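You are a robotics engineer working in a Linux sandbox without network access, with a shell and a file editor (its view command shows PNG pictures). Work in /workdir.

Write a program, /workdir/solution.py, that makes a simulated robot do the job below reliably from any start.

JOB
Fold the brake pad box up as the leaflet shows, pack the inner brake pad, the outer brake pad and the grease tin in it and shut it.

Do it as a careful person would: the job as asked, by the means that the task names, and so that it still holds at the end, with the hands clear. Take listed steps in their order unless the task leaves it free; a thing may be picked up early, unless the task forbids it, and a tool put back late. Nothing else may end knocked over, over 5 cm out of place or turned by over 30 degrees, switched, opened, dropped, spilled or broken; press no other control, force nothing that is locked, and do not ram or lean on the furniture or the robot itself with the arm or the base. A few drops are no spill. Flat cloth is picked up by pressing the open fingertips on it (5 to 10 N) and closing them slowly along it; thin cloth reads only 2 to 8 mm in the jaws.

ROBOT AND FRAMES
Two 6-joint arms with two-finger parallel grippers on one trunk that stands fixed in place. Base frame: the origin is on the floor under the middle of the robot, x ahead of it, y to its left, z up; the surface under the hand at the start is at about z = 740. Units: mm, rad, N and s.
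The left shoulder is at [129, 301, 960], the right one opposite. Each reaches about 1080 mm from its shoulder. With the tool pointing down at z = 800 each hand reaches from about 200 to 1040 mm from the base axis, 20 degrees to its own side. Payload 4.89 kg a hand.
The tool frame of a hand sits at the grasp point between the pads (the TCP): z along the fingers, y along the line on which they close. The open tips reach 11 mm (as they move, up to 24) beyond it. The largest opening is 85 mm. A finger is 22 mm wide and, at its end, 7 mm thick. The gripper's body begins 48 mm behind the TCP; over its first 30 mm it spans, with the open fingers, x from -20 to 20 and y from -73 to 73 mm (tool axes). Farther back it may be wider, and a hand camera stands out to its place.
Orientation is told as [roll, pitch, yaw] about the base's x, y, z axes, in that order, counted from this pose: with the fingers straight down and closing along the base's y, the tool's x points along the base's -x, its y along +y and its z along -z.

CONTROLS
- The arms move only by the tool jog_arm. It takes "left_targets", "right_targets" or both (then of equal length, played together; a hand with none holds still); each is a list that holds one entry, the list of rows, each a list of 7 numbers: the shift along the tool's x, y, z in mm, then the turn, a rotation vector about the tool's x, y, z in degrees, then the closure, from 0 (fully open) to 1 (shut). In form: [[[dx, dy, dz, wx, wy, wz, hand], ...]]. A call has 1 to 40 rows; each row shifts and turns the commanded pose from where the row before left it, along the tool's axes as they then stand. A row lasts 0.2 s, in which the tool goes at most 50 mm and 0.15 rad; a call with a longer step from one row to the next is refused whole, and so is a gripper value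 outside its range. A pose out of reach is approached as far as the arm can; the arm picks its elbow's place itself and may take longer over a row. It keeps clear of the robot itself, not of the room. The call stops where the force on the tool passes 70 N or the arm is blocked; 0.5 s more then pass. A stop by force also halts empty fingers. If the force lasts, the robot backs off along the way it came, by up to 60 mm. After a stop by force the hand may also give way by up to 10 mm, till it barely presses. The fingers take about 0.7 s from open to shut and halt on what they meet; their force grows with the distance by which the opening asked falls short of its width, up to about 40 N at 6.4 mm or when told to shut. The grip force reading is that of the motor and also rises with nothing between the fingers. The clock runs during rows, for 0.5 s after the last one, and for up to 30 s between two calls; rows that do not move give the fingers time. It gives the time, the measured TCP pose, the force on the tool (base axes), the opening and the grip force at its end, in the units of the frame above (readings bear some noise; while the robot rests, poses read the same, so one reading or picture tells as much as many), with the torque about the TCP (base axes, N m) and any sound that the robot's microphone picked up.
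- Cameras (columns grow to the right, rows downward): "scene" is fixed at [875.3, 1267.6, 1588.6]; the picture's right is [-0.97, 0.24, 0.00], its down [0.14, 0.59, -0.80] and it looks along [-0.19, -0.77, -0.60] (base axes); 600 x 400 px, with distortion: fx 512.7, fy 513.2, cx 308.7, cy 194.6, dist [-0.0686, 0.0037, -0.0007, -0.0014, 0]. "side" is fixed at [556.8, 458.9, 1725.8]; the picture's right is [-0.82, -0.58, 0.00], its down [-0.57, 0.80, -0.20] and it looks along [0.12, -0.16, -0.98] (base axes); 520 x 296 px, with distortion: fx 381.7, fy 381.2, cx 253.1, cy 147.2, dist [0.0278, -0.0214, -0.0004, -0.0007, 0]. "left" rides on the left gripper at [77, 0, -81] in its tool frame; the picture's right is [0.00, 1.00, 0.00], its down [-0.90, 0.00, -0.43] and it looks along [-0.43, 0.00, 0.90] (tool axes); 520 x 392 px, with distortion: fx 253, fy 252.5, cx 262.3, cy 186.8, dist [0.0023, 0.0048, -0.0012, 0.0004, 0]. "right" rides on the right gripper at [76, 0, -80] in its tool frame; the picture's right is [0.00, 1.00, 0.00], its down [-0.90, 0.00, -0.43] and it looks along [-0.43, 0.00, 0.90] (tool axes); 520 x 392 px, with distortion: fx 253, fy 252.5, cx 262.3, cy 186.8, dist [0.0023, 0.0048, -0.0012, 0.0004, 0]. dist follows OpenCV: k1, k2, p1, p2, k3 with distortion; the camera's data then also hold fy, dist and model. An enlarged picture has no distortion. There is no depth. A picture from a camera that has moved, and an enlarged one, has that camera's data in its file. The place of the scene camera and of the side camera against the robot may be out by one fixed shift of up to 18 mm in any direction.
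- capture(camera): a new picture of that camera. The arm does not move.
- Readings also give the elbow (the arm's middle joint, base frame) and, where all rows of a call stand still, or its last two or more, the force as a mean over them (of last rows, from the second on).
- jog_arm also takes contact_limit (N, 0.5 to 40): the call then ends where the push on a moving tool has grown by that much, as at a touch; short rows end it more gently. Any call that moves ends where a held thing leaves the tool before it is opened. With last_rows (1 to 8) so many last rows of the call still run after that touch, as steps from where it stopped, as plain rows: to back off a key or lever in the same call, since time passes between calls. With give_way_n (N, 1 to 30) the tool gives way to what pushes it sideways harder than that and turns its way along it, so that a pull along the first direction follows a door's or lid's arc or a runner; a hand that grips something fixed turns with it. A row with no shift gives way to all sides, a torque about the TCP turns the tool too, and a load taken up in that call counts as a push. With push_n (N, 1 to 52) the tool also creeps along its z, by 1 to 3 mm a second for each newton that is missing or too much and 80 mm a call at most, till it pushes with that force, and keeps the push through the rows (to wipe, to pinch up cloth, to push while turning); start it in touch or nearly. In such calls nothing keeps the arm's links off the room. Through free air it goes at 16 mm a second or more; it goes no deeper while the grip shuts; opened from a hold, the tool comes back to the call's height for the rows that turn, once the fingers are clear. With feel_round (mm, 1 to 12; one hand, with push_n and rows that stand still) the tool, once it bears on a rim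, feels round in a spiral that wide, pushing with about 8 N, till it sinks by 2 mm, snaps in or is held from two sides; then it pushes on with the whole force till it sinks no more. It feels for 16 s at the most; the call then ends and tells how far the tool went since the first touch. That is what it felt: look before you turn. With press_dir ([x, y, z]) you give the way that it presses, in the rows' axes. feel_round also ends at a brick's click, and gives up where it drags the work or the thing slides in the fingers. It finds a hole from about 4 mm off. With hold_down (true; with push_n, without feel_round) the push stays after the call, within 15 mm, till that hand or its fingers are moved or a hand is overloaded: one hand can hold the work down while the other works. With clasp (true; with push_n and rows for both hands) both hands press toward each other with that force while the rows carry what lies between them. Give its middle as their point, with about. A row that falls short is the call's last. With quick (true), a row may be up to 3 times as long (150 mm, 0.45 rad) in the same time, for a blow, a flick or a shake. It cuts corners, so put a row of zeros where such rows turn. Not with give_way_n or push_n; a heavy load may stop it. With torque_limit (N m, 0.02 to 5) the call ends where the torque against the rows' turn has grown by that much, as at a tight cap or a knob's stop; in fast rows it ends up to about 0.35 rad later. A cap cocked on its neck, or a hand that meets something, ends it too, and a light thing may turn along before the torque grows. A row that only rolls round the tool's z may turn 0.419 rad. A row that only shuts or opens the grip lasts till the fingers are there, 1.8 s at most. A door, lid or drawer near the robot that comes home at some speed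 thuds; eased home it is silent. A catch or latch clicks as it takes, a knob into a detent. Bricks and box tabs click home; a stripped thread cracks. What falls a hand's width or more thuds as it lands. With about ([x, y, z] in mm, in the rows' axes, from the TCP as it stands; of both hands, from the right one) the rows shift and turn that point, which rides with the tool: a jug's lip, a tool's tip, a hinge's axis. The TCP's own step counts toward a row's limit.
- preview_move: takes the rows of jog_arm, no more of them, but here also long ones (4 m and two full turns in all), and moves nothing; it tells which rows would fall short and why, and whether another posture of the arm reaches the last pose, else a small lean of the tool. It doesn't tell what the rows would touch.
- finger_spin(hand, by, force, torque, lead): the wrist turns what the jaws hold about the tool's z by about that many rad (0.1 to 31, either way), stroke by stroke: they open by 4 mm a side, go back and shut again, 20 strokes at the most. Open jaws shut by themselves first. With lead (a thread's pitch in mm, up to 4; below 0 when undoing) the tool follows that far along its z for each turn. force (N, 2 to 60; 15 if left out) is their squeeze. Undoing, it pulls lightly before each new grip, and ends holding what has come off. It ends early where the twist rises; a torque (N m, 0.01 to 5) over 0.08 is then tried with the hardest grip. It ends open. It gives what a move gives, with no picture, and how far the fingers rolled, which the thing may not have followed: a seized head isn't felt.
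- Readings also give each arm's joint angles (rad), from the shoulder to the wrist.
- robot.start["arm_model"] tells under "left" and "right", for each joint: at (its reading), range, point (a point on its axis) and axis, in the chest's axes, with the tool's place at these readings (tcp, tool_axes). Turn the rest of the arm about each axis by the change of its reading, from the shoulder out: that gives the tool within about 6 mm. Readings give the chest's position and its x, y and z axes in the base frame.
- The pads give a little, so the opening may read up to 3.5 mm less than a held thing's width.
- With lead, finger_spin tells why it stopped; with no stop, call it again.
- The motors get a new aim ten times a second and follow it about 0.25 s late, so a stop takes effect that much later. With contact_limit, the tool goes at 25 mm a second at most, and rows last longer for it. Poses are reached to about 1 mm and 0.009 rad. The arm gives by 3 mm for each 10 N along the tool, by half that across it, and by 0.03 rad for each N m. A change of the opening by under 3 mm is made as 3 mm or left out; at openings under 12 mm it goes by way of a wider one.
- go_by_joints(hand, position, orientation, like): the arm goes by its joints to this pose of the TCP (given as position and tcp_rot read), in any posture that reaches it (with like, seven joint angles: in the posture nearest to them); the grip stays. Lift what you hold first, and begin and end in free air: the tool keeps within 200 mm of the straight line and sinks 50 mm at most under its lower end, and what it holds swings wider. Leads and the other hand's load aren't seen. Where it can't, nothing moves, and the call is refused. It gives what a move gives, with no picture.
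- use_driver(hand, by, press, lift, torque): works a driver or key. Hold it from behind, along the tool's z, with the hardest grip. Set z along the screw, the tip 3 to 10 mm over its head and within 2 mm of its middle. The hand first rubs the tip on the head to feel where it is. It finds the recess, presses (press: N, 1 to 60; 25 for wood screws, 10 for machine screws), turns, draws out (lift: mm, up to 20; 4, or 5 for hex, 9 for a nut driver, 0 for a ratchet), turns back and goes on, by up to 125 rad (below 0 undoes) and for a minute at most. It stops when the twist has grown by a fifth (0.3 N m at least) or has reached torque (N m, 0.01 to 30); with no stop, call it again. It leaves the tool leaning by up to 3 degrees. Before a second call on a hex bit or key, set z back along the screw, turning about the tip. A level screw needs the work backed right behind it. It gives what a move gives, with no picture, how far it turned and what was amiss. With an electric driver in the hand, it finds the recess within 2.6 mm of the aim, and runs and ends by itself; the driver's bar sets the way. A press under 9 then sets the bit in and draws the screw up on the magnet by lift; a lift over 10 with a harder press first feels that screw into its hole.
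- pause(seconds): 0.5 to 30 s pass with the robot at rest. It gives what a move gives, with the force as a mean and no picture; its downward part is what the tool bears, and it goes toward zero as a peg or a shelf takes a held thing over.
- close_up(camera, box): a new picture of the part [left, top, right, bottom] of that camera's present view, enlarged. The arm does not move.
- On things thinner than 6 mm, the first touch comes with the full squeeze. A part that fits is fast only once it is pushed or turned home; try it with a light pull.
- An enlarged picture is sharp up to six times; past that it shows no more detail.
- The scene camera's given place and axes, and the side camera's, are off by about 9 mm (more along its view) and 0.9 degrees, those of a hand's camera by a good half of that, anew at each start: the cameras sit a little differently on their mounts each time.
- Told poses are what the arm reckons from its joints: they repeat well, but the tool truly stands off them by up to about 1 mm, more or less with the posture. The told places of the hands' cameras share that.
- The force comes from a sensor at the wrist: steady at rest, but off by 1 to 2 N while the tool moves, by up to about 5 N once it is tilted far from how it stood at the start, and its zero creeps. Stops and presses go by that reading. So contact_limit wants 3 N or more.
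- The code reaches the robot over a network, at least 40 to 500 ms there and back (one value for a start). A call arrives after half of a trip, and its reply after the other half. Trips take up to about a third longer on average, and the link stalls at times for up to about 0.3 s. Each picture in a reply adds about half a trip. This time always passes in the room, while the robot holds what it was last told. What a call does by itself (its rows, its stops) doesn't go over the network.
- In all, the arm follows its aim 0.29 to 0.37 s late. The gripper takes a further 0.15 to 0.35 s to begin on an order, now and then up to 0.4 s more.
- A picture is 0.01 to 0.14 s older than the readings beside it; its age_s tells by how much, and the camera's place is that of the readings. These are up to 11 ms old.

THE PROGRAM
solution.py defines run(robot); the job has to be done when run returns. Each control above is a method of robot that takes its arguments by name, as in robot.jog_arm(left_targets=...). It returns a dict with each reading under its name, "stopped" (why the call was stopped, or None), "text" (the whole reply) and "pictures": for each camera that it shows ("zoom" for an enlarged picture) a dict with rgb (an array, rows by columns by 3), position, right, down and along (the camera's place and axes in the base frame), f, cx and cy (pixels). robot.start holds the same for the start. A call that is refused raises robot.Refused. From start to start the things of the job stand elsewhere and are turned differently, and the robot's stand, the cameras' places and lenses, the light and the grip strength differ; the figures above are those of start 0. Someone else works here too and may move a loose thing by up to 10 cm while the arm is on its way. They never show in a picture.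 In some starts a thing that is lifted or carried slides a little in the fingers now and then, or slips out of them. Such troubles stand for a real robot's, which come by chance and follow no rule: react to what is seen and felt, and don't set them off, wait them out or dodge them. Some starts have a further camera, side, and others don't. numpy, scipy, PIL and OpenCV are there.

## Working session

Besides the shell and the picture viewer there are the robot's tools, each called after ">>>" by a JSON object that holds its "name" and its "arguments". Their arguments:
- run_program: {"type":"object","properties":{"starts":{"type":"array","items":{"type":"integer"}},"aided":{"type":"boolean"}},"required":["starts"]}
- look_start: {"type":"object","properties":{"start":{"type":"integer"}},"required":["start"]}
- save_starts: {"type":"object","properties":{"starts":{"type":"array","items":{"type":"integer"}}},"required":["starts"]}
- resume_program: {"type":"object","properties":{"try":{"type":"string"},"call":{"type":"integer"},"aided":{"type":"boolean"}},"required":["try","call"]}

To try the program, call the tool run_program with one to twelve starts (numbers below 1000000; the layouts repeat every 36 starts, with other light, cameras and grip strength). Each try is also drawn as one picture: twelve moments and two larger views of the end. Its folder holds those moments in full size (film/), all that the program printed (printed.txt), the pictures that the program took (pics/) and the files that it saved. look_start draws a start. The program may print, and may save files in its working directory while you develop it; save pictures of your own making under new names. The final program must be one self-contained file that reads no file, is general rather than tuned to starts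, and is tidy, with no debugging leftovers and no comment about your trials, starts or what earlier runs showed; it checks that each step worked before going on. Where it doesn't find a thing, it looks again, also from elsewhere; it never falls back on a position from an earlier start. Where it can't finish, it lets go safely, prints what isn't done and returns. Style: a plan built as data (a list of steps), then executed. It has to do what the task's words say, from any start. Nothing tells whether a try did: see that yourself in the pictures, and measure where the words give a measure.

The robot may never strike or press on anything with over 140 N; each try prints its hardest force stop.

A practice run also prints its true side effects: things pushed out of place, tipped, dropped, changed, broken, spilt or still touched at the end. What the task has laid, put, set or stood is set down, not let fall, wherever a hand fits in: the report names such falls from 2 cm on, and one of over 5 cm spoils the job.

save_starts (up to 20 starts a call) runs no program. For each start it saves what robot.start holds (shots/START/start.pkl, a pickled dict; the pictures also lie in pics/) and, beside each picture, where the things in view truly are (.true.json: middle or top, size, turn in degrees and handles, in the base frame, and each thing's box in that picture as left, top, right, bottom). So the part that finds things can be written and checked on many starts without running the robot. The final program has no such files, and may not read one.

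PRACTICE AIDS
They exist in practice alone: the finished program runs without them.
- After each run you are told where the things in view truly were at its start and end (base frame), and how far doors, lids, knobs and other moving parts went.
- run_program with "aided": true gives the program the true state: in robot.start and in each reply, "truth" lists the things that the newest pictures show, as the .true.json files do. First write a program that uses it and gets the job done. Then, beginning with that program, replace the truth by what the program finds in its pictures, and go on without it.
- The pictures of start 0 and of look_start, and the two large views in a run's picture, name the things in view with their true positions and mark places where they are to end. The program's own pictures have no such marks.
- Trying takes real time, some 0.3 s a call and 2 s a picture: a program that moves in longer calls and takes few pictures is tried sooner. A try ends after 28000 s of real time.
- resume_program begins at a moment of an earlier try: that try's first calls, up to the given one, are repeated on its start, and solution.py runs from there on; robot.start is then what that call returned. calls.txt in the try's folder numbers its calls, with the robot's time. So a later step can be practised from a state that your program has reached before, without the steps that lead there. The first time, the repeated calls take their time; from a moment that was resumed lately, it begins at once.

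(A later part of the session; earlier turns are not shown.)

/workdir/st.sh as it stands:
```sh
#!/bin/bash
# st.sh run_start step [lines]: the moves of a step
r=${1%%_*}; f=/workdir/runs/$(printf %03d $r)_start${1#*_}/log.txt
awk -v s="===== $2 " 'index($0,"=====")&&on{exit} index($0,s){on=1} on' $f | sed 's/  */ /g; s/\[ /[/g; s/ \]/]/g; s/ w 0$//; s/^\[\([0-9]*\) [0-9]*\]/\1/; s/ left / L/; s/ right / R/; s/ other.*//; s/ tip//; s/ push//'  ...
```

>>> {"name": "run_program", "arguments": {"starts": [118,140,154,176,55,56,57,58,60,61,63,64], "aided": true}}

```text
start 118: the program ran to its end; ended at 1386 s after 529 calls; force stops 0; side effects: none; picture: runs/102_start118/film.png
truly, at the start (base frame, mm): brake pad box middle [724.0, -54.0, 741.0], turned 91.0 degrees; inner brake pad middle [916.0, -284.0, 749.0], turned -2.0 degrees; brake pad box inside top [722.0, -54.0, 743.0], turned 91.0 degrees; outer brake pad middle [705.0, -301.0, 749.0], turned -43.0 degrees; grease tin middle [577.0, -296.0, 749.0], turned 173.0 degrees; brake pad box right lid wing middle [532.0, 45.0, 741.0], turned to 0.0 degrees (shut 90.0, open 0.0); brake pad box right back ear middle [626.0, 56.0, 741.0], turned to 0.0 degrees (shut 90.0, open 0.0); brake pad box lid middle [537.0, -59.0, 741.0], turned to 0.0 degrees (shut 90.0, open 0.0); brake pad box back wall middle [628.0, -56.0, 741.0], turned to -0.0 degrees (shut 90.0, open 0.0); brake pad box left lid wing middle [537.0, -162.0, 741.0], turned to 0.0 degrees (shut 90.0, open 0.0); brake pad box lid flap middle [451.0, -61.0, 741.0], turned to 0.0 degrees (shut 90.0, open 0.0); brake pad box right side middle [721.0, 59.0, 741.0], turned to 0.0 degrees (shut 90.0, open 0.0); box leaflet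 middle [727.0, -484.0, 873.0], turned 180.0 degrees; brake pad box left back ear middle [631.0, -169.0, 741.0], turned to 0.0 degrees (shut 90.0, open 0.0); brake pad box right front ear middle [819.0, 61.0, 741.0], turned to -0.0 degrees (shut 90.0, open 0.0); brake pad box left side middle [726.0, -167.0, 741.0], turned to 0.0 degrees (shut 90.0, open 0.0)
truly, at the end (base frame, mm): brake pad box middle [641.0, -58.0, 741.0], turned 105.0 degrees; inner brake pad middle [651.0, -105.0, 752.0], turned 15.0 degrees; brake pad box inside top [640.0, -58.0, 743.0], turned 105.0 degrees; outer brake pad middle [625.0, -13.0, 752.0], turned 14.0 degrees; grease tin middle [637.0, -57.0, 752.0], turned -172.0 degrees
truly, parts that move: brake pad box right lid wing turns from 90 (shut) to 0 (open) degrees: 0 at the start, 0 to 172 on the way, 94 at the end; brake pad box right back ear turns from 90 (shut) to 0 (open) degrees: 0 at the start, -78.9 to 158.8 on the way, 89.4 at the end; brake pad box lid turns from 90 (shut) to 0 (open) degrees: 0 at the start, -0.2 to 94.8 on the way, 94.8 at the end; brake pad box back wall turns from 90 (shut) to 0 (open) degrees: -0 at the start, -0.3 to 90.6 on the way, 87.2 at the end; brake pad box left lid wing turns from 90 (shut) to 0 (open) degrees: 0 at the start, 0 to 172 on the way, 94.7 at the end; brake pad box lid flap turns from 90 (shut) to 0 (open) degrees: 0 at the start, 0 to 95.5 on the way, 84.7 at the end; brake pad box right side turns from 90 (shut) to 0 (open) degrees: 0 at the start, 0 to 161.2 on the way, 90.3 at the end; brake pad box left back ear turns from 90 (shut) to 0 (open) degrees: 0 at the start, -78.9 to 154.3 on the way, 89.4 at the end
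pack the grease tin: the grease tin isn't in the jaws
The box is folded, packed and shut.

start 140: the program ran to its end; ended at 1331 s after 560 calls; force stops 0; side effects: none; picture: runs/102_start140/film.png
truly, at the start (base frame, mm): brake pad box middle [798.0, 515.0, 741.0], turned 113.0 degrees; inner brake pad middle [981.0, 362.0, 749.0], turned -27.0 degrees; brake pad box inside top [797.0, 515.0, 743.0], turned 113.0 degrees; outer brake pad middle [881.0, 279.0, 749.0], turned 110.0 degrees; grease tin middle [692.0, 257.0, 749.0], turned 99.0 degrees; brake pad box right lid wing middle [584.0, 537.0, 741.0], turned to 0.0 degrees (shut 90.0, open 0.0); box leaflet middle [913.0, 53.0, 873.0], turned -137.0 degrees; brake pad box lid flap middle [547.0, 409.0, 741.0], turned to 0.0 degrees (shut 90.0, open 0.0); brake pad box left lid wing middle [664.0, 347.0, 741.0], turned to 0.0 degrees (shut 90.0, open 0.0); brake pad box lid middle [627.0, 443.0, 741.0], turned to -0.0 degrees (shut 90.0, open 0.0); brake pad box right back ear middle [667.0, 582.0, 741.0], turned to 0.0 degrees (shut 90.0, open 0.0)
truly, at the end (base frame, mm): brake pad box middle [631.0, 114.0, 741.0], turned 159.0 degrees; inner brake pad middle [673.0, 92.0, 752.0], turned 68.0 degrees; brake pad box inside top [630.0, 112.0, 743.0], turned 159.0 degrees; outer brake pad middle [611.0, -81.0, 749.0], turned 110.0 degrees; grease tin middle [686.0, -176.0, 749.0], turned 145.0 degrees; brake pad box lid flap middle [537.0, -126.0, 799.0], turned to 50.8 degrees (shut 90.0, open 0.0)
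truly, parts that move: brake pad box right lid wing turns from 90 (shut) to 0 (open) degrees: 0 at the start, 0 to 172 on the way, 93.7 at the end; brake pad box lid flap turns from 90 (shut) to 0 (open) degrees: 0 at the start, 0 to 90.6 on the way, 50.8 at the end; brake pad box left lid wing turns from 90 (shut) to 0 (open) degrees: 0 at the start, 0 to 172 on the way, 82.7 at the end; brake pad box lid turns from 90 (shut) to 0 (open) degrees: -0 at the start, -17.5 to 46.2 on the way, -5.5 at the end; brake pad box right back ear turns from 90 (shut) to 0 (open) degrees: 0 at the start, -78.9 to 156.3 on the way, 86.3 at the end; brake pad box left side turns from 90 (shut) to 0 (open) degrees: 0 at the start, 0 to 161.2 on the way, 90.7 at the end; brake pad box left front ear turns from 90 (shut) to 0 (open) degrees: -0 at the start, -78.9 to 155.9 on the way, 89.6 at the end; brake pad box left back ear turns from 90 (shut) to 0 (open) degrees: 0 at the start, -78.9 to 157.2 on the way, 87.1 at the end
pack the outer brake pad: stopped in row 6 (left hand): the force on the tool changed by as much as was asked; the commanded pose now lies on the row's line, as far along as the tool got
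pack the outer brake pad: the outer brake pad isn't found
pack the outer brake pad: the outer brake pad isn't found
pack the outer brake pad: the outer brake pad isn't found
pack the outer brake pad: the outer brake pad isn't found
pack the outer brake pad: the outer brake pad isn't found
pack the outer brake pad: the outer brake pad isn't found
pack the outer brake pad: the outer brake pad isn't found
Not done: pack the outer brake pad; pack the grease tin; shut the lid and tuck in its flap

start 154: the program ran to its end; ended at 1368 s after 507 calls; force stops 0; side effects: none; picture: runs/102_start154/film.png
truly, at the start (base frame, mm): brake pad box middle [724.0, -54.0, 741.0], turned 91.0 degrees; inner brake pad middle [915.0, -284.0, 749.0], turned -2.0 degrees; brake pad box inside top [722.0, -54.0, 743.0], turned 91.0 degrees; outer brake pad middle [705.0, -301.0, 749.0], turned -43.0 degrees; grease tin middle [577.0, -296.0, 749.0], turned 173.0 degrees; brake pad box right back ear middle [626.0, 56.0, 741.0], turned to 0.0 degrees (shut 90.0, open 0.0); brake pad box right side middle [721.0, 59.0, 741.0], turned to 0.0 degrees (shut 90.0, open 0.0); box leaflet middle [727.0, -484.0, 873.0], turned 180.0 degrees; brake pad box back wall middle [628.0, -57.0, 741.0], turned to -0.0 degrees (shut 90.0, open 0.0); brake pad box right lid wing middle [532.0, 44.0, 741.0], turned to 0.0 degrees (shut 90.0, open 0.0); brake pad box lid middle [537.0, -59.0, 741.0], turned to 0.0 degrees (shut 90.0, open 0.0); brake pad box left lid wing middle [537.0, -162.0, 741.0], turned to 0.0 degrees (shut 90.0, open 0.0); brake pad box right front ear middle [819.0, 61.0, 741.0], turned to -0.0 degrees (shut 90.0, open 0.0); brake pad box left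 back ear middle [631.0, -169.0, 741.0], turned to 0.0 degrees (shut 90.0, open 0.0); brake pad box front wall middle [819.0, -52.0, 741.0], turned to -0.0 degrees (shut 90.0, open 0.0); brake pad box lid flap middle [451.0, -61.0, 741.0], turned to 0.0 degrees (shut 90.0, open 0.0)
truly, at the end (base frame, mm): brake pad box middle [607.0, -83.0, 741.0], turned 102.0 degrees; inner brake pad middle [612.0, -131.0, 752.0], turned 11.0 degrees; brake pad box inside top [605.0, -84.0, 743.0], turned 102.0 degrees; outer brake pad middle [594.0, -36.0, 752.0], turned 14.0 degrees; grease tin middle [606.0, -84.0, 752.0], turned -173.0 degrees; brake pad box left back ear middle [551.0, -163.0, 762.0], turned to 89.4 degrees (shut 90.0, open 0.0)
truly, parts that move: brake pad box right back ear turns from 90 (shut) to 0 (open) degrees: 0 at the start, -78.9 to 157.6 on the way, 89.4 at the end; brake pad box right side turns from 90 (shut) to 0 (open) degrees: 0 at the start, 0 to 161 on the way, 90.6 at the end; brake pad box back wall turns from 90 (shut) to 0 (open) degrees: -0 at the start, -0.3 to 90.6 on the way, 87.2 at the end; brake pad box right lid wing turns from 90 (shut) to 0 (open) degrees: 0 at the start, 0 to 172 on the way, 94.9 at the end; brake pad box lid turns from 90 (shut) to 0 (open) degrees: 0 at the start, -0.3 to 94.3 on the way, 94.3 at the end; brake pad box left lid wing turns from 90 (shut) to 0 (open) degrees: 0 at the start, 0 to 172 on the way, 93.9 at the end; brake pad box right front ear turns from 90 (shut) to 0 (open) degrees: -0 at the start, -78.9 to 157.4 on the way, 89.6 at the end; brake pad box left back ear turns from 90 (shut) to 0 (open) degrees: 0 at the start, -78.9 to 157.7 on the way, 89.4 at the end
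slide the blank within reach: the grease tin isn't in the jaws
The box is folded, packed and shut.

start 176: the program ran to its end; ended at 228 s after 103 calls; force stops 0; side effects: none; picture: runs/102_start176/film.png
truly, at the start (base frame, mm): brake pad box middle [798.0, 515.0, 741.0], turned 113.0 degrees; inner brake pad middle [981.0, 362.0, 749.0], turned -27.0 degrees; brake pad box inside top [797.0, 515.0, 743.0], turned 113.0 degrees; outer brake pad middle [881.0, 279.0, 749.0], turned 110.0 degrees; grease tin middle [692.0, 257.0, 749.0], turned 99.0 degrees; brake pad box right lid wing middle [584.0, 537.0, 741.0], turned to 0.0 degrees (shut 90.0, open 0.0); brake pad box lid middle [627.0, 443.0, 741.0], turned to -0.0 degrees (shut 90.0, open 0.0); brake pad box lid flap middle [547.0, 409.0, 741.0], turned to 0.0 degrees (shut 90.0, open 0.0); brake pad box right back ear middle [667.0, 582.0, 741.0], turned to 0.0 degrees (shut 90.0, open 0.0); brake pad box back wall middle [710.0, 478.0, 741.0], turned to -0.0 degrees (shut 90.0, open 0.0); brake pad box right side middle [754.0, 619.0, 741.0], turned to 0.0 degrees (shut 90.0, open 0.0); brake pad box left lid wing middle [664.0, 347.0, 741.0], turned to 0.0 degrees (shut 90.0, open 0.0); brake pad box left back ear middle [754.0, 374.0, 741.0], turned to 0.0 degrees (shut 90.0, open 0.0); brake pad box right front ear middle [844.0, 657.0, 741.0], turned to -0.0 degrees (shut 90.0, open 0.0); brake pad box left side middle [842.0, 411.0, 741.0], turned to 0.0 degrees (shut 90.0, open 0.0); brake pad box front wall middle [886.0, 553.0, 741.0], turned to -0.0 degrees (shut 90.0, open 0.0)
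truly, at the end (base frame, mm): brake pad box middle [798.0, 515.0, 741.0], turned 113.0 degrees; inner brake pad middle [966.0, 376.0, 749.0], turned -26.0 degrees; brake pad box inside top [797.0, 515.0, 743.0], turned 113.0 degrees; outer brake pad middle [925.0, 279.0, 749.0], turned 65.0 degrees; grease tin middle [618.0, -63.0, 749.0], turned 106.0 degrees; brake pad box lid flap middle [547.0, 409.0, 741.0], turned to 0.0 degrees (shut 90.0, open 0.0); brake pad box right lid wing middle [584.0, 537.0, 741.0], turned to 0.0 degrees (shut 90.0, open 0.0); brake pad box lid middle [627.0, 443.0, 741.0], turned to -0.0 degrees (shut 90.0, open 0.0)
truly, parts that move: brake pad box right lid wing turns from 90 (shut) to 0 (open) degrees: 0 at the start, 0 to 0 on the way, 0 at the end; brake pad box lid turns from 90 (shut) to 0 (open) degrees: -0 at the start, -0 to -0 on the way, -0 at the end; brake pad box lid flap turns from 90 (shut) to 0 (open) degrees: 0 at the start, 0 to 0 on the way, 0 at the end; brake pad box right back ear turns from 90 (shut) to 0 (open) degrees: 0 at the start, 0 to 0 on the way, 0 at the end; brake pad box back wall turns from 90 (shut) to 0 (open) degrees: -0 at the start, -0 to -0 on the way, -0 at the end; brake pad box right side turns from 90 (shut) to 0 (open) degrees: 0 at the start, 0 to 0 on the way, 0 at the end; brake pad box left lid wing turns from 90 (shut) to 0 (open) degrees: 0 at the start, 0 to 0 on the way, 0 at the end; brake pad box left back ear turns from 90 (shut) to 0 (open) degrees: 0 at the start, 0 to 0 on the way, 0 at the end
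slide the blank within reach: stopped in row 5 (left hand): the held thing left the tool; the commanded pose is now the measured one
slide the blank within reach: no hand can carry the inner brake pad to where it should go
slide the blank within reach: no hand can carry the inner brake pad to where it should go
slide the blank within reach: no hand can carry the inner brake pad to where it should go
slide the blank within reach: no hand can carry the inner brake pad to where it should go
slide the blank within reach: no hand can carry the inner brake pad to where it should go
slide the blank within reach: no hand can carry the inner brake pad to where it should go
slide the blank within reach: no hand can carry the inner brake pad to where it should go
Not done: slide the blank within reach; learn how the hands' cameras sit; fold up the left side; fold up the right side; fold in the left ears; fold in the right ears; fold up the front wall and roll it over the ears; fold the lid's left wing; fold the lid's right wing; fold the lid's flap; crease the lid; raise the back wall; make sure of room for shutting; pack the inner brake pad; pack the outer brake pad; pack the grease tin; shut the lid and tuck in its flap

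start 55: the program ran to its end; ended at 1192 s after 463 calls; force stops 0; side effects: none; picture: runs/102_start55/film.png
truly, at the start (base frame, mm): brake pad box middle [687.0, 287.0, 741.0], turned 150.0 degrees; inner brake pad middle [1021.0, 310.0, 749.0], turned 23.0 degrees; brake pad box inside top [686.0, 286.0, 743.0], turned 150.0 degrees; outer brake pad middle [902.0, 201.0, 749.0], turned 71.0 degrees; grease tin middle [815.0, 119.0, 749.0], turned 3.0 degrees; box leaflet middle [880.0, -50.0, 873.0], turned -134.0 degrees; brake pad box left lid wing middle [681.0, 72.0, 741.0], turned to 0.0 degrees (shut 90.0, open 0.0); brake pad box lid flap middle [550.0, 52.0, 741.0], turned to 0.0 degrees (shut 90.0, open 0.0); brake pad box lid middle [593.0, 126.0, 741.0], turned to 0.0 degrees (shut 90.0, open 0.0); brake pad box left back ear middle [736.0, 148.0, 741.0], turned to 0.0 degrees (shut 90.0, open 0.0); brake pad box right front ear middle [638.0, 429.0, 741.0], turned to -0.0 degrees (shut 90.0, open 0.0); brake pad box right side middle [589.0, 344.0, 741.0], turned to 0.0 degrees (shut 90.0, open 0.0); brake pad box back wall middle [638.0, 205.0, 741.0], turned to -0.0 degrees (shut 90.0, open 0.0); brake pad box right lid wing middle [502.0, 176.0, 741.0], turned to 0.0 degrees (shut 90.0, open 0.0); brake pad box right back ear middle [541.0, 262.0, 741.0], turned to 0.0 degrees (shut 90.0, open 0.0); brake pad box left side middle [784.0, 230.0, 741.0], turned to 0.0 degrees (shut 90.0, open 0.0)
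truly, at the end (base frame, mm): brake pad box middle [583.0, 169.0, 741.0], turned 151.0 degrees; inner brake pad middle [626.0, 144.0, 752.0], turned 61.0 degrees; brake pad box inside top [582.0, 168.0, 743.0], turned 151.0 degrees; outer brake pad middle [540.0, 190.0, 752.0], turned 61.0 degrees; grease tin middle [581.0, 167.0, 752.0], turned 4.0 degrees; brake pad box right front ear middle [561.0, 262.0, 762.0], turned to 89.6 degrees (shut 90.0, open 0.0); brake pad box right lid wing middle [506.0, 207.0, 769.0], turned to 94.8 degrees (shut 90.0, open 0.0); brake pad box right side middle [503.0, 213.0, 763.0], turned to 91.0 degrees (shut 90.0, open 0.0)
truly, parts that move: brake pad box left lid wing turns from 90 (shut) to 0 (open) degrees: 0 at the start, 0 to 172 on the way, 92.4 at the end; brake pad box lid flap turns from 90 (shut) to 0 (open) degrees: 0 at the start, 0 to 96.1 on the way, 86.7 at the end; brake pad box lid turns from 90 (shut) to 0 (open) degrees: 0 at the start, -0.2 to 92.6 on the way, 92.6 at the end; brake pad box left back ear turns from 90 (shut) to 0 (open) degrees: 0 at the start, -78.9 to 156.3 on the way, 89.4 at the end; brake pad box right front ear turns from 90 (shut) to 0 (open) degrees: -0 at the start, -78.9 to 157.2 on the way, 89.6 at the end; brake pad box right side turns from 90 (shut) to 0 (open) degrees: 0 at the start, 0 to 161.1 on the way, 91 at the end; brake pad box back wall turns from 90 (shut) to 0 (open) degrees: -0 at the start, -0.2 to 90.6 on the way, 87 at the end; brake pad box right lid wing turns from 90 (shut) to 0 (open) degrees: 0 at the start, 0 to 172 on the way, 94.8 at the end
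The box is folded, packed and shut.

start 56: the program ran to its end; ended at 1309 s after 489 calls; force stops 0; side effects: none; picture: runs/102_start56/film.png
truly, at the start (base frame, mm): brake pad box middle [605.0, 321.0, 741.0], turned -78.0 degrees; inner brake pad middle [931.0, 350.0, 749.0], turned -68.0 degrees; brake pad box inside top [607.0, 321.0, 743.0], turned -78.0 degrees; outer brake pad middle [726.0, 108.0, 749.0], turned -31.0 degrees; grease tin middle [649.0, 58.0, 749.0], turned 142.0 degrees; brake pad box left side middle [581.0, 431.0, 741.0], turned to 0.0 degrees (shut 90.0, open 0.0); brake pad box left front ear middle [486.0, 411.0, 741.0], turned to -0.0 degrees (shut 90.0, open 0.0); brake pad box left back ear middle [675.0, 451.0, 741.0], turned to 0.0 degrees (shut 90.0, open 0.0); brake pad box front wall middle [512.0, 301.0, 741.0], turned to -0.0 degrees (shut 90.0, open 0.0); brake pad box wall top middle [487.0, 295.0, 741.0], turned to -0.0 degrees (shut 90.0, open 0.0); brake pad box inner wall middle [464.0, 290.0, 741.0], turned to 0.0 degrees (shut 90.0, open 0.0); brake pad box back wall middle [699.0, 341.0, 741.0], turned to -0.0 degrees (shut 90.0, open 0.0); brake pad box left lid wing middle [768.0, 462.0, 741.0], turned to 0.0 degrees (shut 90.0, open 0.0); brake pad box lid middle [787.0, 360.0, 741.0], turned to 0.0 degrees (shut 90.0, open 0.0); brake pad box right side middle [629.0, 210.0, 741.0], turned to 0.0 degrees (shut 90.0, open 0.0); brake pad box right front ear middle [534.0, 190.0, 741.0], turned to -0.0 degrees (shut 90.0, open 0.0)
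truly, at the end (base frame, mm): brake pad box middle [503.0, 109.0, 741.0], turned -74.0 degrees; inner brake pad middle [493.0, 157.0, 752.0], turned 15.0 degrees; brake pad box inside top [505.0, 110.0, 743.0], turned -74.0 degrees; outer brake pad middle [520.0, 63.0, 752.0], turned 15.0 degrees; grease tin middle [506.0, 108.0, 752.0], turned 128.0 degrees; brake pad box left side middle [478.0, 197.0, 763.0], turned to 91.4 degrees (shut 90.0, open 0.0); brake pad box left lid wing middle [484.0, 193.0, 767.0], turned to 93.6 degrees (shut 90.0, open 0.0)
truly, parts that move: brake pad box left side turns from 90 (shut) to 0 (open) degrees: 0 at the start, 0 to 160.8 on the way, 91.4 at the end; brake pad box left front ear turns from 90 (shut) to 0 (open) degrees: -0 at the start, -78.9 to 156.4 on the way, 89.6 at the end; brake pad box left back ear turns from 90 (shut) to 0 (open) degrees: 0 at the start, -78.9 to 156.8 on the way, 89.4 at the end; brake pad box front wall turns from 90 (shut) to 0 (open) degrees: -0 at the start, -0.1 to 90.6 on the way, 89.3 at the end; brake pad box wall top turns from 90 (shut) to 0 (open) degrees: -0 at the start, -0 to 99 on the way, 88.8 at the end; brake pad box inner wall turns from 90 (shut) to 0 (open) degrees: 0 at the start, 0 to 98.8 on the way, 90.2 at the end; brake pad box back wall turns from 90 (shut) to 0 (open) degrees: -0 at the start, -0.3 to 90.6 on the way, 87.1 at the end; brake pad box left lid wing turns from 90 (shut) to 0 (open) degrees: 0 at the start, 0 to 172 on the way, 93.6 at the end
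The box is folded, packed and shut.

start 57: the program ran to its end; ended at 1393 s after 534 calls; force stops 0; side effects: none; picture: runs/102_start57/film.png
truly, at the start (base frame, mm): brake pad box middle [781.0, 398.0, 741.0], turned -20.0 degrees; inner brake pad middle [1004.0, 342.0, 749.0], turned -13.0 degrees; brake pad box inside top [782.0, 399.0, 743.0], turned -20.0 degrees; outer brake pad middle [782.0, 158.0, 749.0], turned 161.0 degrees; grease tin middle [591.0, -3.0, 749.0], turned 23.0 degrees; brake pad box left side middle [675.0, 437.0, 741.0], turned to 0.0 degrees (shut 90.0, open 0.0); brake pad box left back ear middle [709.0, 526.0, 741.0], turned to 0.0 degrees (shut 90.0, open 0.0); brake pad box left front ear middle [641.0, 346.0, 741.0], turned to -0.0 degrees (shut 90.0, open 0.0); brake pad box left lid wing middle [750.0, 611.0, 741.0], turned to 0.0 degrees (shut 90.0, open 0.0); box leaflet middle [891.0, 6.0, 873.0], turned -135.0 degrees; brake pad box back wall middle [815.0, 488.0, 741.0], turned to -0.0 degrees (shut 90.0, open 0.0); brake pad box front wall middle [748.0, 308.0, 741.0], turned to -0.0 degrees (shut 90.0, open 0.0); brake pad box lid middle [846.0, 572.0, 741.0], turned to 0.0 degrees (shut 90.0, open 0.0); brake pad box wall top middle [739.0, 285.0, 741.0], turned to -0.0 degrees (shut 90.0, open 0.0); brake pad box inner wall middle [730.0, 262.0, 741.0], turned to 0.0 degrees (shut 90.0, open 0.0)
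truly, at the end (base frame, mm): brake pad box middle [597.0, 152.0, 741.0], turned -25.0 degrees; inner brake pad middle [554.0, 176.0, 752.0], turned 64.0 degrees; brake pad box inside top [598.0, 154.0, 743.0], turned -25.0 degrees; outer brake pad middle [644.0, 136.0, 752.0], turned -116.0 degrees; grease tin middle [600.0, 158.0, 752.0], turned 29.0 degrees; brake pad box left back ear middle [566.0, 245.0, 762.0], turned to 89.4 degrees (shut 90.0, open 0.0); brake pad box left lid wing middle [522.0, 193.0, 766.0], turned to 96.1 degrees (shut 90.0, open 0.0); brake pad box left side middle [515.0, 191.0, 763.0], turned to 91.4 degrees (shut 90.0, open 0.0)
truly, parts that move: brake pad box left side turns from 90 (shut) to 0 (open) degrees: 0 at the start, 0 to 161 on the way, 91.4 at the end; brake pad box left back ear turns from 90 (shut) to 0 (open) degrees: 0 at the start, -78.9 to 156.6 on the way, 89.4 at the end; brake pad box left front ear turns from 90 (shut) to 0 (open) degrees: -0 at the start, -78.9 to 157.9 on the way, 89.6 at the end; brake pad box left lid wing turns from 90 (shut) to 0 (open) degrees: 0 at the start, 0 to 172 on the way, 96.1 at the end; brake pad box back wall turns from 90 (shut) to 0 (open) degrees: -0 at the start, -0.3 to 90.6 on the way, 87.2 at the end; brake pad box front wall turns from 90 (shut) to 0 (open) degrees: -0 at the start, -0.1 to 90.6 on the way, 89.3 at the end; brake pad box lid turns from 90 (shut) to 0 (open) degrees: 0 at the start, -0.2 to 94.5 on the way, 94.5 at the end; brake pad box wall top turns from 90 (shut) to 0 (open) degrees: -0 at the start, -0 to 99.2 on the way, 88.2 at the end
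slide the blank within reach: stopped in row 4 (left hand): the held thing left the tool; the commanded pose is now the measured one
The box is folded, packed and shut.

start 58: the program ran to its end; ended at 1151 s after 466 calls; force stops 0; side effects: none; picture: runs/102_start58/film.png
truly, at the start (base frame, mm): brake pad box middle [742.0, -148.0, 741.0], turned 107.0 degrees; inner brake pad middle [949.0, -303.0, 749.0], turned 90.0 degrees; brake pad box inside top [740.0, -148.0, 743.0], turned 107.0 degrees; outer brake pad middle [660.0, -350.0, 749.0], turned -53.0 degrees; grease tin middle [517.0, -377.0, 749.0], turned 151.0 degrees; brake pad box right back ear middle [618.0, -67.0, 741.0], turned to 0.0 degrees (shut 90.0, open 0.0); brake pad box right lid wing middle [531.0, -103.0, 741.0], turned to 0.0 degrees (shut 90.0, open 0.0); brake pad box right side middle [709.0, -39.0, 741.0], turned to 0.0 degrees (shut 90.0, open 0.0); brake pad box left lid wing middle [590.0, -301.0, 741.0], turned to 0.0 degrees (shut 90.0, open 0.0); brake pad box lid flap middle [481.0, -225.0, 741.0], turned to 0.0 degrees (shut 90.0, open 0.0); brake pad box back wall middle [650.0, -175.0, 741.0], turned to -0.0 degrees (shut 90.0, open 0.0); brake pad box lid middle [563.0, -201.0, 741.0], turned to 0.0 degrees (shut 90.0, open 0.0); brake pad box right front ear middle [803.0, -11.0, 741.0], turned to -0.0 degrees (shut 90.0, open 0.0); brake pad box left back ear middle [683.0, -283.0, 741.0], turned to 0.0 degrees (shut 90.0, open 0.0); box leaflet middle [766.0, -532.0, 873.0], turned 180.0 degrees; brake pad box front wall middle [833.0, -120.0, 741.0], turned to -0.0 degrees (shut 90.0, open 0.0)
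truly, at the end (base frame, mm): brake pad box middle [628.0, -102.0, 741.0], turned 109.0 degrees; inner brake pad middle [641.0, -145.0, 752.0], turned 19.0 degrees; brake pad box inside top [626.0, -102.0, 743.0], turned 109.0 degrees; outer brake pad middle [608.0, -56.0, 752.0], turned 19.0 degrees; grease tin middle [626.0, -101.0, 752.0], turned 140.0 degrees; brake pad box left back ear middle [583.0, -188.0, 763.0], turned to 89.4 degrees (shut 90.0, open 0.0)
truly, parts that move: brake pad box right back ear turns from 90 (shut) to 0 (open) degrees: 0 at the start, -78.9 to 158.2 on the way, 89.4 at the end; brake pad box right lid wing turns from 90 (shut) to 0 (open) degrees: 0 at the start, 0 to 172 on the way, 94.7 at the end; brake pad box right side turns from 90 (shut) to 0 (open) degrees: 0 at the start, 0 to 161 on the way, 90.9 at the end; brake pad box left lid wing turns from 90 (shut) to 0 (open) degrees: 0 at the start, 0 to 172 on the way, 95 at the end; brake pad box lid flap turns from 90 (shut) to 0 (open) degrees: 0 at the start, 0 to 96 on the way, 86 at the end; brake pad box back wall turns from 90 (shut) to 0 (open) degrees: -0 at the start, -0.3 to 90.6 on the way, 87.1 at the end; brake pad box lid turns from 90 (shut) to 0 (open) degrees: 0 at the start, -0.2 to 93.4 on the way, 93.4 at the end; brake pad box right front ear turns from 90 (shut) to 0 (open) degrees: -0 at the start, -78.9 to 157.6 on the way, 89.6 at the end
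The box is folded, packed and shut.

start 60: the program did not end by itself; ended at 1225 s after 487 calls; force stops 0; side effects: none; picture: runs/102_start60/film.png
truly, at the start (base frame, mm): brake pad box middle [704.0, 319.0, 741.0], turned 108.0 degrees; inner brake pad middle [1034.0, 340.0, 749.0], turned -71.0 degrees; brake pad box inside top [703.0, 318.0, 743.0], turned 108.0 degrees; outer brake pad middle [815.0, 114.0, 749.0], turned 75.0 degrees; grease tin middle [659.0, -2.0, 749.0], turned 148.0 degrees; brake pad box right side middle [670.0, 427.0, 741.0], turned to 0.0 degrees (shut 90.0, open 0.0); brake pad box right back ear middle [579.0, 397.0, 741.0], turned to 0.0 degrees (shut 90.0, open 0.0); brake pad box right front ear middle [763.0, 456.0, 741.0], turned to -0.0 degrees (shut 90.0, open 0.0); brake pad box right lid wing middle [493.0, 360.0, 741.0], turned to 0.0 degrees (shut 90.0, open 0.0); brake pad box left lid wing middle [556.0, 163.0, 741.0], turned to 0.0 degrees (shut 90.0, open 0.0); brake pad box back wall middle [613.0, 290.0, 741.0], turned to -0.0 degrees (shut 90.0, open 0.0); brake pad box left back ear middle [648.0, 182.0, 741.0], turned to 0.0 degrees (shut 90.0, open 0.0); brake pad box front wall middle [796.0, 348.0, 741.0], turned to -0.0 degrees (shut 90.0, open 0.0); brake pad box lid middle [527.0, 262.0, 741.0], turned to 0.0 degrees (shut 90.0, open 0.0); brake pad box wall top middle [819.0, 356.0, 741.0], turned to -0.0 degrees (shut 90.0, open 0.0); brake pad box inner wall middle [843.0, 363.0, 741.0], turned to 0.0 degrees (shut 90.0, open 0.0)
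truly, at the end (base frame, mm): brake pad box middle [638.0, 163.0, 741.0], turned 117.0 degrees; inner brake pad middle [658.0, 117.0, 752.0], turned -152.0 degrees; brake pad box inside top [637.0, 163.0, 743.0], turned 117.0 degrees; outer brake pad middle [611.0, 204.0, 752.0], turned 29.0 degrees; grease tin middle [636.0, 162.0, 752.0], turned 146.0 degrees; brake pad box wall top middle [701.0, 196.0, 785.0], turned to 90.1 degrees (shut 90.0, open 0.0); brake pad box front wall middle [704.0, 198.0, 763.0], turned to 89.3 degrees (shut 90.0, open 0.0); brake pad box lid flap middle [469.0, 76.0, 890.0], turned to 51.4 degrees (shut 90.0, open 0.0); brake pad box inner wall middle [698.0, 194.0, 763.0], turned to 89.0 degrees (shut 90.0, open 0.0); brake pad box left front ear middle [731.0, 139.0, 763.0], turned to 89.6 degrees (shut 90.0, open 0.0); brake pad box lid middle [503.0, 93.0, 819.0], turned to 22.3 degrees (shut 90.0, open 0.0); brake pad box right front ear middle [672.0, 253.0, 763.0], turned to 89.6 degrees (shut 90.0, open 0.0); brake pad box right lid wing middle [473.0, 175.0, 831.0], turned to 93.5 degrees (shut 90.0, open 0.0); brake pad box left lid wing middle [552.0, 22.0, 830.0], turned to 94.7 degrees (shut 90.0, open 0.0); brake pad box left side middle [680.0, 82.0, 763.0], turned to 90.7 degrees (shut 90.0, open 0.0); brake pad box right side middle [596.0, 244.0, 763.0], turned to 90.7 degrees (shut 90.0, open 0.0)
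truly, parts that move: brake pad box right side turns from 90 (shut) to 0 (open) degrees: 0 at the start, 0 to 161 on the way, 90.7 at the end; brake pad box right back ear turns from 90 (shut) to 0 (open) degrees: 0 at the start, -78.9 to 157 on the way, 87.4 at the end; brake pad box right front ear turns from 90 (shut) to 0 (open) degrees: -0 at the start, -78.9 to 154.7 on the way, 89.6 at the end; brake pad box right lid wing turns from 90 (shut) to 0 (open) degrees: 0 at the start, 0 to 172 on the way, 93.5 at the end; brake pad box left lid wing turns from 90 (shut) to 0 (open) degrees: 0 at the start, 0 to 172 on the way, 94.7 at the end; brake pad box back wall turns from 90 (shut) to 0 (open) degrees: -0 at the start, -0.3 to 64 on the way, 30.6 at the end; brake pad box left back ear turns from 90 (shut) to 0 (open) degrees: 0 at the start, -78.9 to 156.2 on the way, 86.7 at the end; brake pad box front wall turns from 90 (shut) to 0 (open) degrees: -0 at the start, -0.1 to 90.6 on the way, 89.3 at the end

start 61: the program ran to its end; ended at 1385 s after 516 calls; force stops 0; side effects: none; picture: runs/102_start61/film.png
truly, at the start (base frame, mm): brake pad box middle [754.0, 424.0, 741.0], turned -28.0 degrees; inner brake pad middle [984.0, 352.0, 749.0], turned -4.0 degrees; brake pad box inside top [755.0, 426.0, 743.0], turned -28.0 degrees; outer brake pad middle [600.0, 75.0, 749.0], turned 126.0 degrees; grease tin middle [654.0, 136.0, 749.0], turned 137.0 degrees; brake pad box left side middle [654.0, 477.0, 741.0], turned to 0.0 degrees (shut 90.0, open 0.0); brake pad box left back ear middle [699.0, 561.0, 741.0], turned to 0.0 degrees (shut 90.0, open 0.0); brake pad box left front ear middle [609.0, 391.0, 741.0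], turned to -0.0 degrees (shut 90.0, open 0.0); brake pad box left lid wing middle [751.0, 640.0, 741.0], turned to 0.0 degrees (shut 90.0, open 0.0); brake pad box back wall middle [799.0, 509.0, 741.0], turned to -0.0 degrees (shut 90.0, open 0.0); brake pad box front wall middle [709.0, 340.0, 741.0], turned to -0.0 degrees (shut 90.0, open 0.0); brake pad box inner wall middle [686.0, 296.0, 741.0], turned to 0.0 degrees (shut 90.0, open 0.0); brake pad box wall top middle [698.0, 318.0, 741.0], turned to -0.0 degrees (shut 90.0, open 0.0)
truly, at the end (base frame, mm): brake pad box middle [594.0, 157.0, 741.0], turned -30.0 degrees; inner brake pad middle [555.0, 187.0, 752.0], turned 59.0 degrees; brake pad box inside top [595.0, 159.0, 743.0], turned -30.0 degrees; outer brake pad middle [638.0, 138.0, 752.0], turned 59.0 degrees; grease tin middle [597.0, 160.0, 752.0], turned 137.0 degrees; brake pad box left back ear middle [571.0, 252.0, 762.0], turned to 89.4 degrees (shut 90.0, open 0.0); brake pad box left lid wing middle [522.0, 203.0, 767.0], turned to 95.8 degrees (shut 90.0, open 0.0); brake pad box left side middle [515.0, 202.0, 763.0], turned to 91.2 degrees (shut 90.0, open 0.0)
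truly, parts that move: brake pad box left side turns from 90 (shut) to 0 (open) degrees: 0 at the start, 0 to 161.2 on the way, 91.2 at the end; brake pad box left back ear turns from 90 (shut) to 0 (open) degrees: 0 at the start, -78.9 to 157.1 on the way, 89.4 at the end; brake pad box left front ear turns from 90 (shut) to 0 (open) degrees: -0 at the start, -78.9 to 156 on the way, 89.6 at the end; brake pad box left lid wing turns from 90 (shut) to 0 (open) degrees: 0 at the start, 0 to 172 on the way, 95.8 at the end; brake pad box back wall turns from 90 (shut) to 0 (open) degrees: -0 at the start, -0.3 to 90.6 on the way, 87.1 at the end; brake pad box front wall turns from 90 (shut) to 0 (open) degrees: -0 at the start, -0.1 to 90.7 on the way, 89.3 at the end; brake pad box inner wall turns from 90 (shut) to 0 (open) degrees: 0 at the start, 0 to 99.6 on the way, 91 at the end; brake pad box wall top turns from 90 (shut) to 0 (open) degrees: -0 at the start, -0 to 98.9 on the way, 88 at the end
The box is folded, packed and shut.

start 63: the program ran to its end; ended at 1304 s after 527 calls; force stops 0; side effects: none; picture: runs/102_start63/film.png
truly, at the start (base frame, mm): brake pad box middle [755.0, -44.0, 741.0], turned 86.0 degrees; inner brake pad middle [983.0, -278.0, 749.0], turned -15.0 degrees; brake pad box inside top [753.0, -44.0, 743.0], turned 86.0 degrees; outer brake pad middle [766.0, -277.0, 749.0], turned -176.0 degrees; grease tin middle [515.0, -255.0, 749.0], turned 160.0 degrees; brake pad box right back ear middle [667.0, 75.0, 741.0], turned to 0.0 degrees (shut 90.0, open 0.0); brake pad box right lid wing middle [573.0, 71.0, 741.0], turned to 0.0 degrees (shut 90.0, open 0.0); brake pad box back wall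 middle [660.0, -38.0, 741.0], turned to -0.0 degrees (shut 90.0, open 0.0); brake pad box lid middle [569.0, -32.0, 741.0], turned to 0.0 degrees (shut 90.0, open 0.0); brake pad box right side middle [762.0, 69.0, 741.0], turned to 0.0 degrees (shut 90.0, open 0.0); brake pad box lid flap middle [483.0, -27.0, 741.0], turned to 0.0 degrees (shut 90.0, open 0.0); box leaflet middle [811.0, -445.0, 873.0], turned 177.0 degrees; brake pad box left lid wing middle [560.0, -135.0, 741.0], turned to 0.0 degrees (shut 90.0, open 0.0); brake pad box left back ear middle [653.0, -150.0, 741.0], turned to 0.0 degrees (shut 90.0, open 0.0); brake pad box right front ear middle [860.0, 63.0, 741.0], turned to -0.0 degrees (shut 90.0, open 0.0); brake pad box front wall middle [851.0, -50.0, 741.0], turned to -0.0 degrees (shut 90.0, open 0.0)
truly, at the end (base frame, mm): brake pad box middle [564.0, -124.0, 741.0], turned 94.0 degrees; inner brake pad middle [567.0, -173.0, 752.0], turned 4.0 degrees; brake pad box inside top [562.0, -124.0, 743.0], turned 94.0 degrees; outer brake pad middle [558.0, -76.0, 752.0], turned -176.0 degrees; grease tin middle [562.0, -126.0, 752.0], turned 165.0 degrees; brake pad box left back ear middle [498.0, -195.0, 762.0], turned to 89.4 degrees (shut 90.0, open 0.0); brake pad box left lid wing middle [566.0, -209.0, 767.0], turned to 94.7 degrees (shut 90.0, open 0.0); brake pad box left side middle [571.0, -214.0, 763.0], turned to 91.1 degrees (shut 90.0, open 0.0); brake pad box back wall middle [489.0, -129.0, 763.0], turned to 87.1 degrees (shut 90.0, open 0.0); brake pad box lid middle [557.0, -124.0, 783.0], turned to 93.6 degrees (shut 90.0, open 0.0)
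truly, parts that move: brake pad box right back ear turns from 90 (shut) to 0 (open) degrees: 0 at the start, -78.9 to 157.8 on the way, 89.4 at the end; brake pad box right lid wing turns from 90 (shut) to 0 (open) degrees: 0 at the start, 0 to 172 on the way, 93.6 at the end; brake pad box back wall turns from 90 (shut) to 0 (open) degrees: -0 at the start, -0.3 to 90.6 on the way, 87.1 at the end; brake pad box lid turns from 90 (shut) to 0 (open) degrees: 0 at the start, -0.2 to 93.6 on the way, 93.6 at the end; brake pad box right side turns from 90 (shut) to 0 (open) degrees: 0 at the start, 0 to 161 on the way, 90.8 at the end; brake pad box lid flap turns from 90 (shut) to 0 (open) degrees: 0 at the start, 0 to 94.9 on the way, 85.8 at the end; brake pad box left lid wing turns from 90 (shut) to 0 (open) degrees: 0 at the start, 0 to 172 on the way, 94.7 at the end; brake pad box left back ear turns from 90 (shut) to 0 (open) degrees: 0 at the start, -78.9 to 156.4 on the way, 89.4 at the end
The box is folded, packed and shut.

start 64: the program ran to its end; ended at 1291 s after 456 calls; force stops 0; side effects: none; picture: runs/102_start64/film.png
truly, at the start (base frame, mm): brake pad box middle [753.0, -58.0, 741.0], turned 106.0 degrees; inner brake pad middle [926.0, -255.0, 749.0], turned 8.0 degrees; brake pad box inside top [751.0, -59.0, 743.0], turned 106.0 degrees; outer brake pad middle [762.0, -292.0, 749.0], turned -41.0 degrees; grease tin middle [541.0, -299.0, 749.0], turned -26.0 degrees; brake pad box right back ear middle [630.0, 23.0, 741.0], turned to 0.0 degrees (shut 90.0, open 0.0); brake pad box right lid wing middle [543.0, -13.0, 741.0], turned to 0.0 degrees (shut 90.0, open 0.0); brake pad box right side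 middle [721.0, 50.0, 741.0], turned to 0.0 degrees (shut 90.0, open 0.0); brake pad box lid middle [574.0, -111.0, 741.0], turned to 0.0 degrees (shut 90.0, open 0.0); brake pad box back wall middle [661.0, -86.0, 741.0], turned to -0.0 degrees (shut 90.0, open 0.0); brake pad box left lid wing middle [601.0, -211.0, 741.0], turned to 0.0 degrees (shut 90.0, open 0.0); brake pad box lid flap middle [492.0, -136.0, 741.0], turned to 0.0 degrees (shut 90.0, open 0.0); brake pad box right front ear middle [815.0, 78.0, 741.0], turned to -0.0 degrees (shut 90.0, open 0.0); brake pad box left back ear middle [694.0, -194.0, 741.0], turned to 0.0 degrees (shut 90.0, open 0.0); box leaflet middle [830.0, -468.0, 873.0], turned -178.0 degrees; brake pad box front wall middle [845.0, -31.0, 741.0], turned to -0.0 degrees (shut 90.0, open 0.0)
truly, at the end (base frame, mm): brake pad box middle [644.0, -63.0, 741.0], turned 108.0 degrees; inner brake pad middle [658.0, -107.0, 752.0], turned 19.0 degrees; brake pad box inside top [643.0, -64.0, 743.0], turned 108.0 degrees; outer brake pad middle [626.0, -18.0, 752.0], turned 16.0 degrees; grease tin middle [641.0, -64.0, 752.0], turned -39.0 degrees
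truly, parts that move: brake pad box right back ear turns from 90 (shut) to 0 (open) degrees: 0 at the start, -78.9 to 156.9 on the way, 89.4 at the end; brake pad box right lid wing turns from 90 (shut) to 0 (open) degrees: 0 at the start, 0 to 172 on the way, 94.1 at the end; brake pad box right side turns from 90 (shut) to 0 (open) degrees: 0 at the start, 0 to 161.1 on the way, 90.8 at the end; brake pad box lid turns from 90 (shut) to 0 (open) degrees: 0 at the start, -0.2 to 94.6 on the way, 94.6 at the end; brake pad box back wall turns from 90 (shut) to 0 (open) degrees: -0 at the start, -0.3 to 90.6 on the way, 87.2 at the end; brake pad box left lid wing turns from 90 (shut) to 0 (open) degrees: 0 at the start, 0 to 172 on the way, 92.9 at the end; brake pad box lid flap turns from 90 (shut) to 0 (open) degrees: 0 at the start, 0 to 95.3 on the way, 85 at the end; brake pad box right front ear turns from 90 (shut) to 0 (open) degrees: -0 at the start, -78.9 to 158 on the way, 89.6 at the end
The box is folded, packed and shut.
```

```bash
cd /workdir; tail -12 runs/102_start60/log.txt | cut -c1-200; cat runs/102_start60/printed.txt | tail; tail -3 runs/102_start60/calls.txt | cut -c1-300; ls runs/102_start60 | grep -v cap | grep -v state; grep END runs/102_*/log.txt; nproc; free -g
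```

```text
[474 1195]      left 1 tip [0.3 3.5 2.3] aim [0.3 3.5 2.3] push [-0.4  0.  -0.7] other [ 1.4 -0.5  0.4] w 53
[475 1197]      left 6 tip [ 0.2  3.7 72.6] aim [ 0.3  3.5 72.3] push [-0.3  0.1  0.1] other [ 1.3 -1.   0.5] w 53
[476 1199]      left 7 tip [-160.9  -18.    74.8] aim [-159.9  -18.2   75.4] push [-0.3  0.1 -0.5] other [ 1.6 -0.7  0.4] w 53
[477 1199]   sight_thing [635.8 160.6 743. ] -63.0 score 0.70 from [636.8 161.6 743. ] -63.0
[477 1199] ===== 17 shut the lid and tuck in its flap
[480 1205] see share 0.99 moved 0.8 box [638.8 162.6] 117.1 err [-0.8 -0.5] 0.1 | fw=90/89 wt=90/90 iw=90/89 bw=26/31 lid=20/22 flap=53/51 ls=94/91? lfe=89/90? lbe=87/87? lw=96/95 rs=96/91 rfe=88/90 r
[481 1214]      left 38 tip [   0.6 -128.2  104.6] aim [   0.  -128.9  105.3] push [-0.7 -0.2 -0.7] other [ 1.6 -1.4  0.3] w 0
[482 1215]      left 3 tip [  -0.2 -129.   105. ] aim [   0.  -128.9  105.3] push [-0.4  0.2 -0.6] other [ 1.6 -1.1  0.1] w 0
[483 1218]      left 6 tip [  -0.3 -129.1   60.2] aim [   0.  -128.9   60.3] push [ 0.2 -0.2 -0.2] other [ 1.8 -1.4  0.1] w 0
[484 1221]      right 12 tip [ -0.4 255.3  91.6] aim [  0. 255.  92.] push [ 2.1 -0.5  0.1] other [-0.3 -0.3  0. ] w 0
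[485 1223]      right 3 tip [  0.4 254.1  91.6] aim [  0. 255.  92.] push [ 1.6 -0.7  0. ] other [-0.  -0.3 -0.1] w 0
[486 1225]      right 3 tip [  0.3 254.5  71.6] aim [ -0. 255.  72.] push [ 0.4 -0.2  0.4] other [0. 0. 0.] w 0
485 1223.4 s jog_arm
486 1225.0 s jog_arm
487 1225.2 s capture
calls.txt
film
film.png
log.txt
pics
printed.txt
solution.py
runs/102_start118/log.txt:[529 1386] END cpu 49
runs/102_start140/log.txt:[560 1331] END cpu 78
runs/102_start154/log.txt:[507 1368] END cpu 51
runs/102_start176/log.txt:[103 228] END cpu 74
runs/102_start55/log.txt:[463 1192] END cpu 37
runs/102_start56/log.txt:[489 1309] END cpu 61
runs/102_start57/log.txt:[534 1392] END cpu 56
runs/102_start58/log.txt:[466 1151] END cpu 27
runs/102_start61/log.txt:[516 1385] END cpu 49
runs/102_start63/log.txt:[527 1304] END cpu 45
runs/102_start64/log.txt:[456 1291] END cpu 23
2
               total        used        free      shared  buff/cache   available
Mem:               3           0           3           0           0           3
Swap:              0           0           0
```

```bash
cd /workdir; ./st.sh 102_140 15 60 | cut -c1-220
```

```text
431 ===== 15 pack the outer brake pad
433 R6 [-323.7 133.5 98.6] aim [-323.3 133.2 98.1] [1. 1.1 1.7]
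434 sight_thing [609.8 -81.3 740.] 110.0 score 0.85 from [609.8 -81.3 740.] 110.0
435 label ('outer brake pad', np.float32(0.65985835))
435 thing outer brake pad [609.8 -81.3 740.] 110.0 err [-1.2 -0.3] 0.0
437 L15 [-256. 116.7 42.9] aim [-257.1 115.2 44.] [-0.9 0.2 -3.4]
438 L1 [-256.1 116.9 43.4] aim [-257.1 115.2 44.] [-0.2 0.3 -3.4]
439 L3 [-257.3 114.8 44.3] aim [-257.1 115.2 44.] [0.1 0.3 -3.2]
440 TROUBLE stopped in row 6 (left hand): the force on the tool changed by as much ['pack', 'pick_up', 'approach', 'go', 'play']
440 why ["stopped in row 6 (left hand): the force on the tool changed by as much as was asked; the commanded pose now lies on the row's line, as far a
440 Lat [609.6 -81.9 757.9] local [-257.5 115.5 17.9] z [-0.0, -0.0, -1.0] roll [38.] slack [353.] [0.7 -0.6 -0.8]
440 Rat [379.8 -369. 1079.8] local [-460.9 421.9 339.8] z [0.01, -0.0, -1.0] roll [-15.] slack [23.] [-1.5 0.7 3.6]
441 L7 [-257.7 114.7 84.7] aim [-257.5 115.5 85.] [-0.7 -0.1 0.3]
443 see share 0.98 moved 184.7 box [631.2 114.3] 158.7 err [-0.1 -0.4] -0.3 | fw=89/89 wt=90/90 iw=90/89 bw=28/18 lid=20/-6? flap=53/51? ls=91/91 lfe=
445 R15 [-28.3 131.1 98.2] aim [-28.4 131.7 98.1] [2. -0.7 4.5]
459 TROUBLE the outer brake pad isn't found ['carry_out', 'do', '<lambda>', 'pack', 'look_at_thing']
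461 see share 0.97 moved 1.3 box [630.4 114.2] 158.5 err [0.6 0.1] -0.5 | fw=89/89 wt=90/90 iw=90/89 bw=28/18 lid=20/-6 flap=53/51? ls=91/91 lfe=87/90
462 L38 [-28.3 131.2 97.5] aim [-29.6 131.1 98.1] [-0.2 0.1 0.1]
476 TROUBLE the outer brake pad isn't found ['carry_out', 'do', '<lambda>', 'pack', 'look_at_thing']
478 see share 0.97 moved 0.6 box [630.8 113.8] 158.4 err [0.1 0.2] -0.6 | fw=89/89 wt=90/90 iw=90/89 bw=28/18 lid=20/-6 flap=53/51? ls=91/91 lfe=87/90
479 L38 [-29.2 131.1 97.3] aim [-29.1 131. 98.1] [-0.8 1.4 0.5]
493 TROUBLE the outer brake pad isn't found ['carry_out', 'do', '<lambda>', 'pack', 'look_at_thing']
495 see share 0.97 moved 0.6 box [630.3 113.8] 158.4 err [0.6 0.5] -0.6 | fw=89/89 wt=90/90 iw=90/89 bw=28/18 lid=20/-6 flap=53/51? ls=91/91 lfe=87/90
496 L38 [-30.4 130.4 97.5] aim [-29.6 130.7 98.1] [-0.1 1.1 -0.6]
510 TROUBLE the outer brake pad isn't found ['carry_out', 'do', '<lambda>', 'pack', 'look_at_thing']
512 see share 0.97 moved 0.5 box [630.3 114.2] 158.5 err [0.8 0.1] -0.5 | fw=89/89 wt=90/90 iw=90/89 bw=28/18 lid=20/-6 flap=53/51? ls=91/91 lfe=87/90
513 L38 [-28.7 131.9 99.4] aim [-29.7 131.1 98.1] [-0.5 0.4 0.6]
527 TROUBLE the outer brake pad isn't found ['carry_out', 'do', '<lambda>', 'pack', 'look_at_thing']
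529 see share 0.97 moved 3.5 box [631. 110.9] 158.5 err [-1.1 2.9] -0.5 | fw=89/89 wt=90/90 iw=90/89 bw=28/18 lid=20/-6 flap=53/51? ls=91/91 lfe=87/90
530 L8 [-26.6 127.3 98.3] aim [-27.6 128.3 98.1] [-0.4 -0.5 0.6]
542 TROUBLE the outer brake pad isn't found ['carry_out', 'do', '<lambda>', 'pack', 'look_at_thing']
544 see share 0.97 moved 3.3 box [630.1 113.9] 158.5 err [0.8 0.4] -0.5 | fw=89/89 wt=90/90 iw=90/89 bw=28/18 lid=20/-6 flap=53/51 ls=91/91 lfe=87/90?
545 L38 [-29. 131.6 99.3] aim [-29.7 130.8 98.1] [0. 0.5 0.3]
559 TROUBLE the outer brake pad isn't found ['carry_out', 'do', '<lambda>', 'pack', 'look_at_thing']
560 END cpu 78
```

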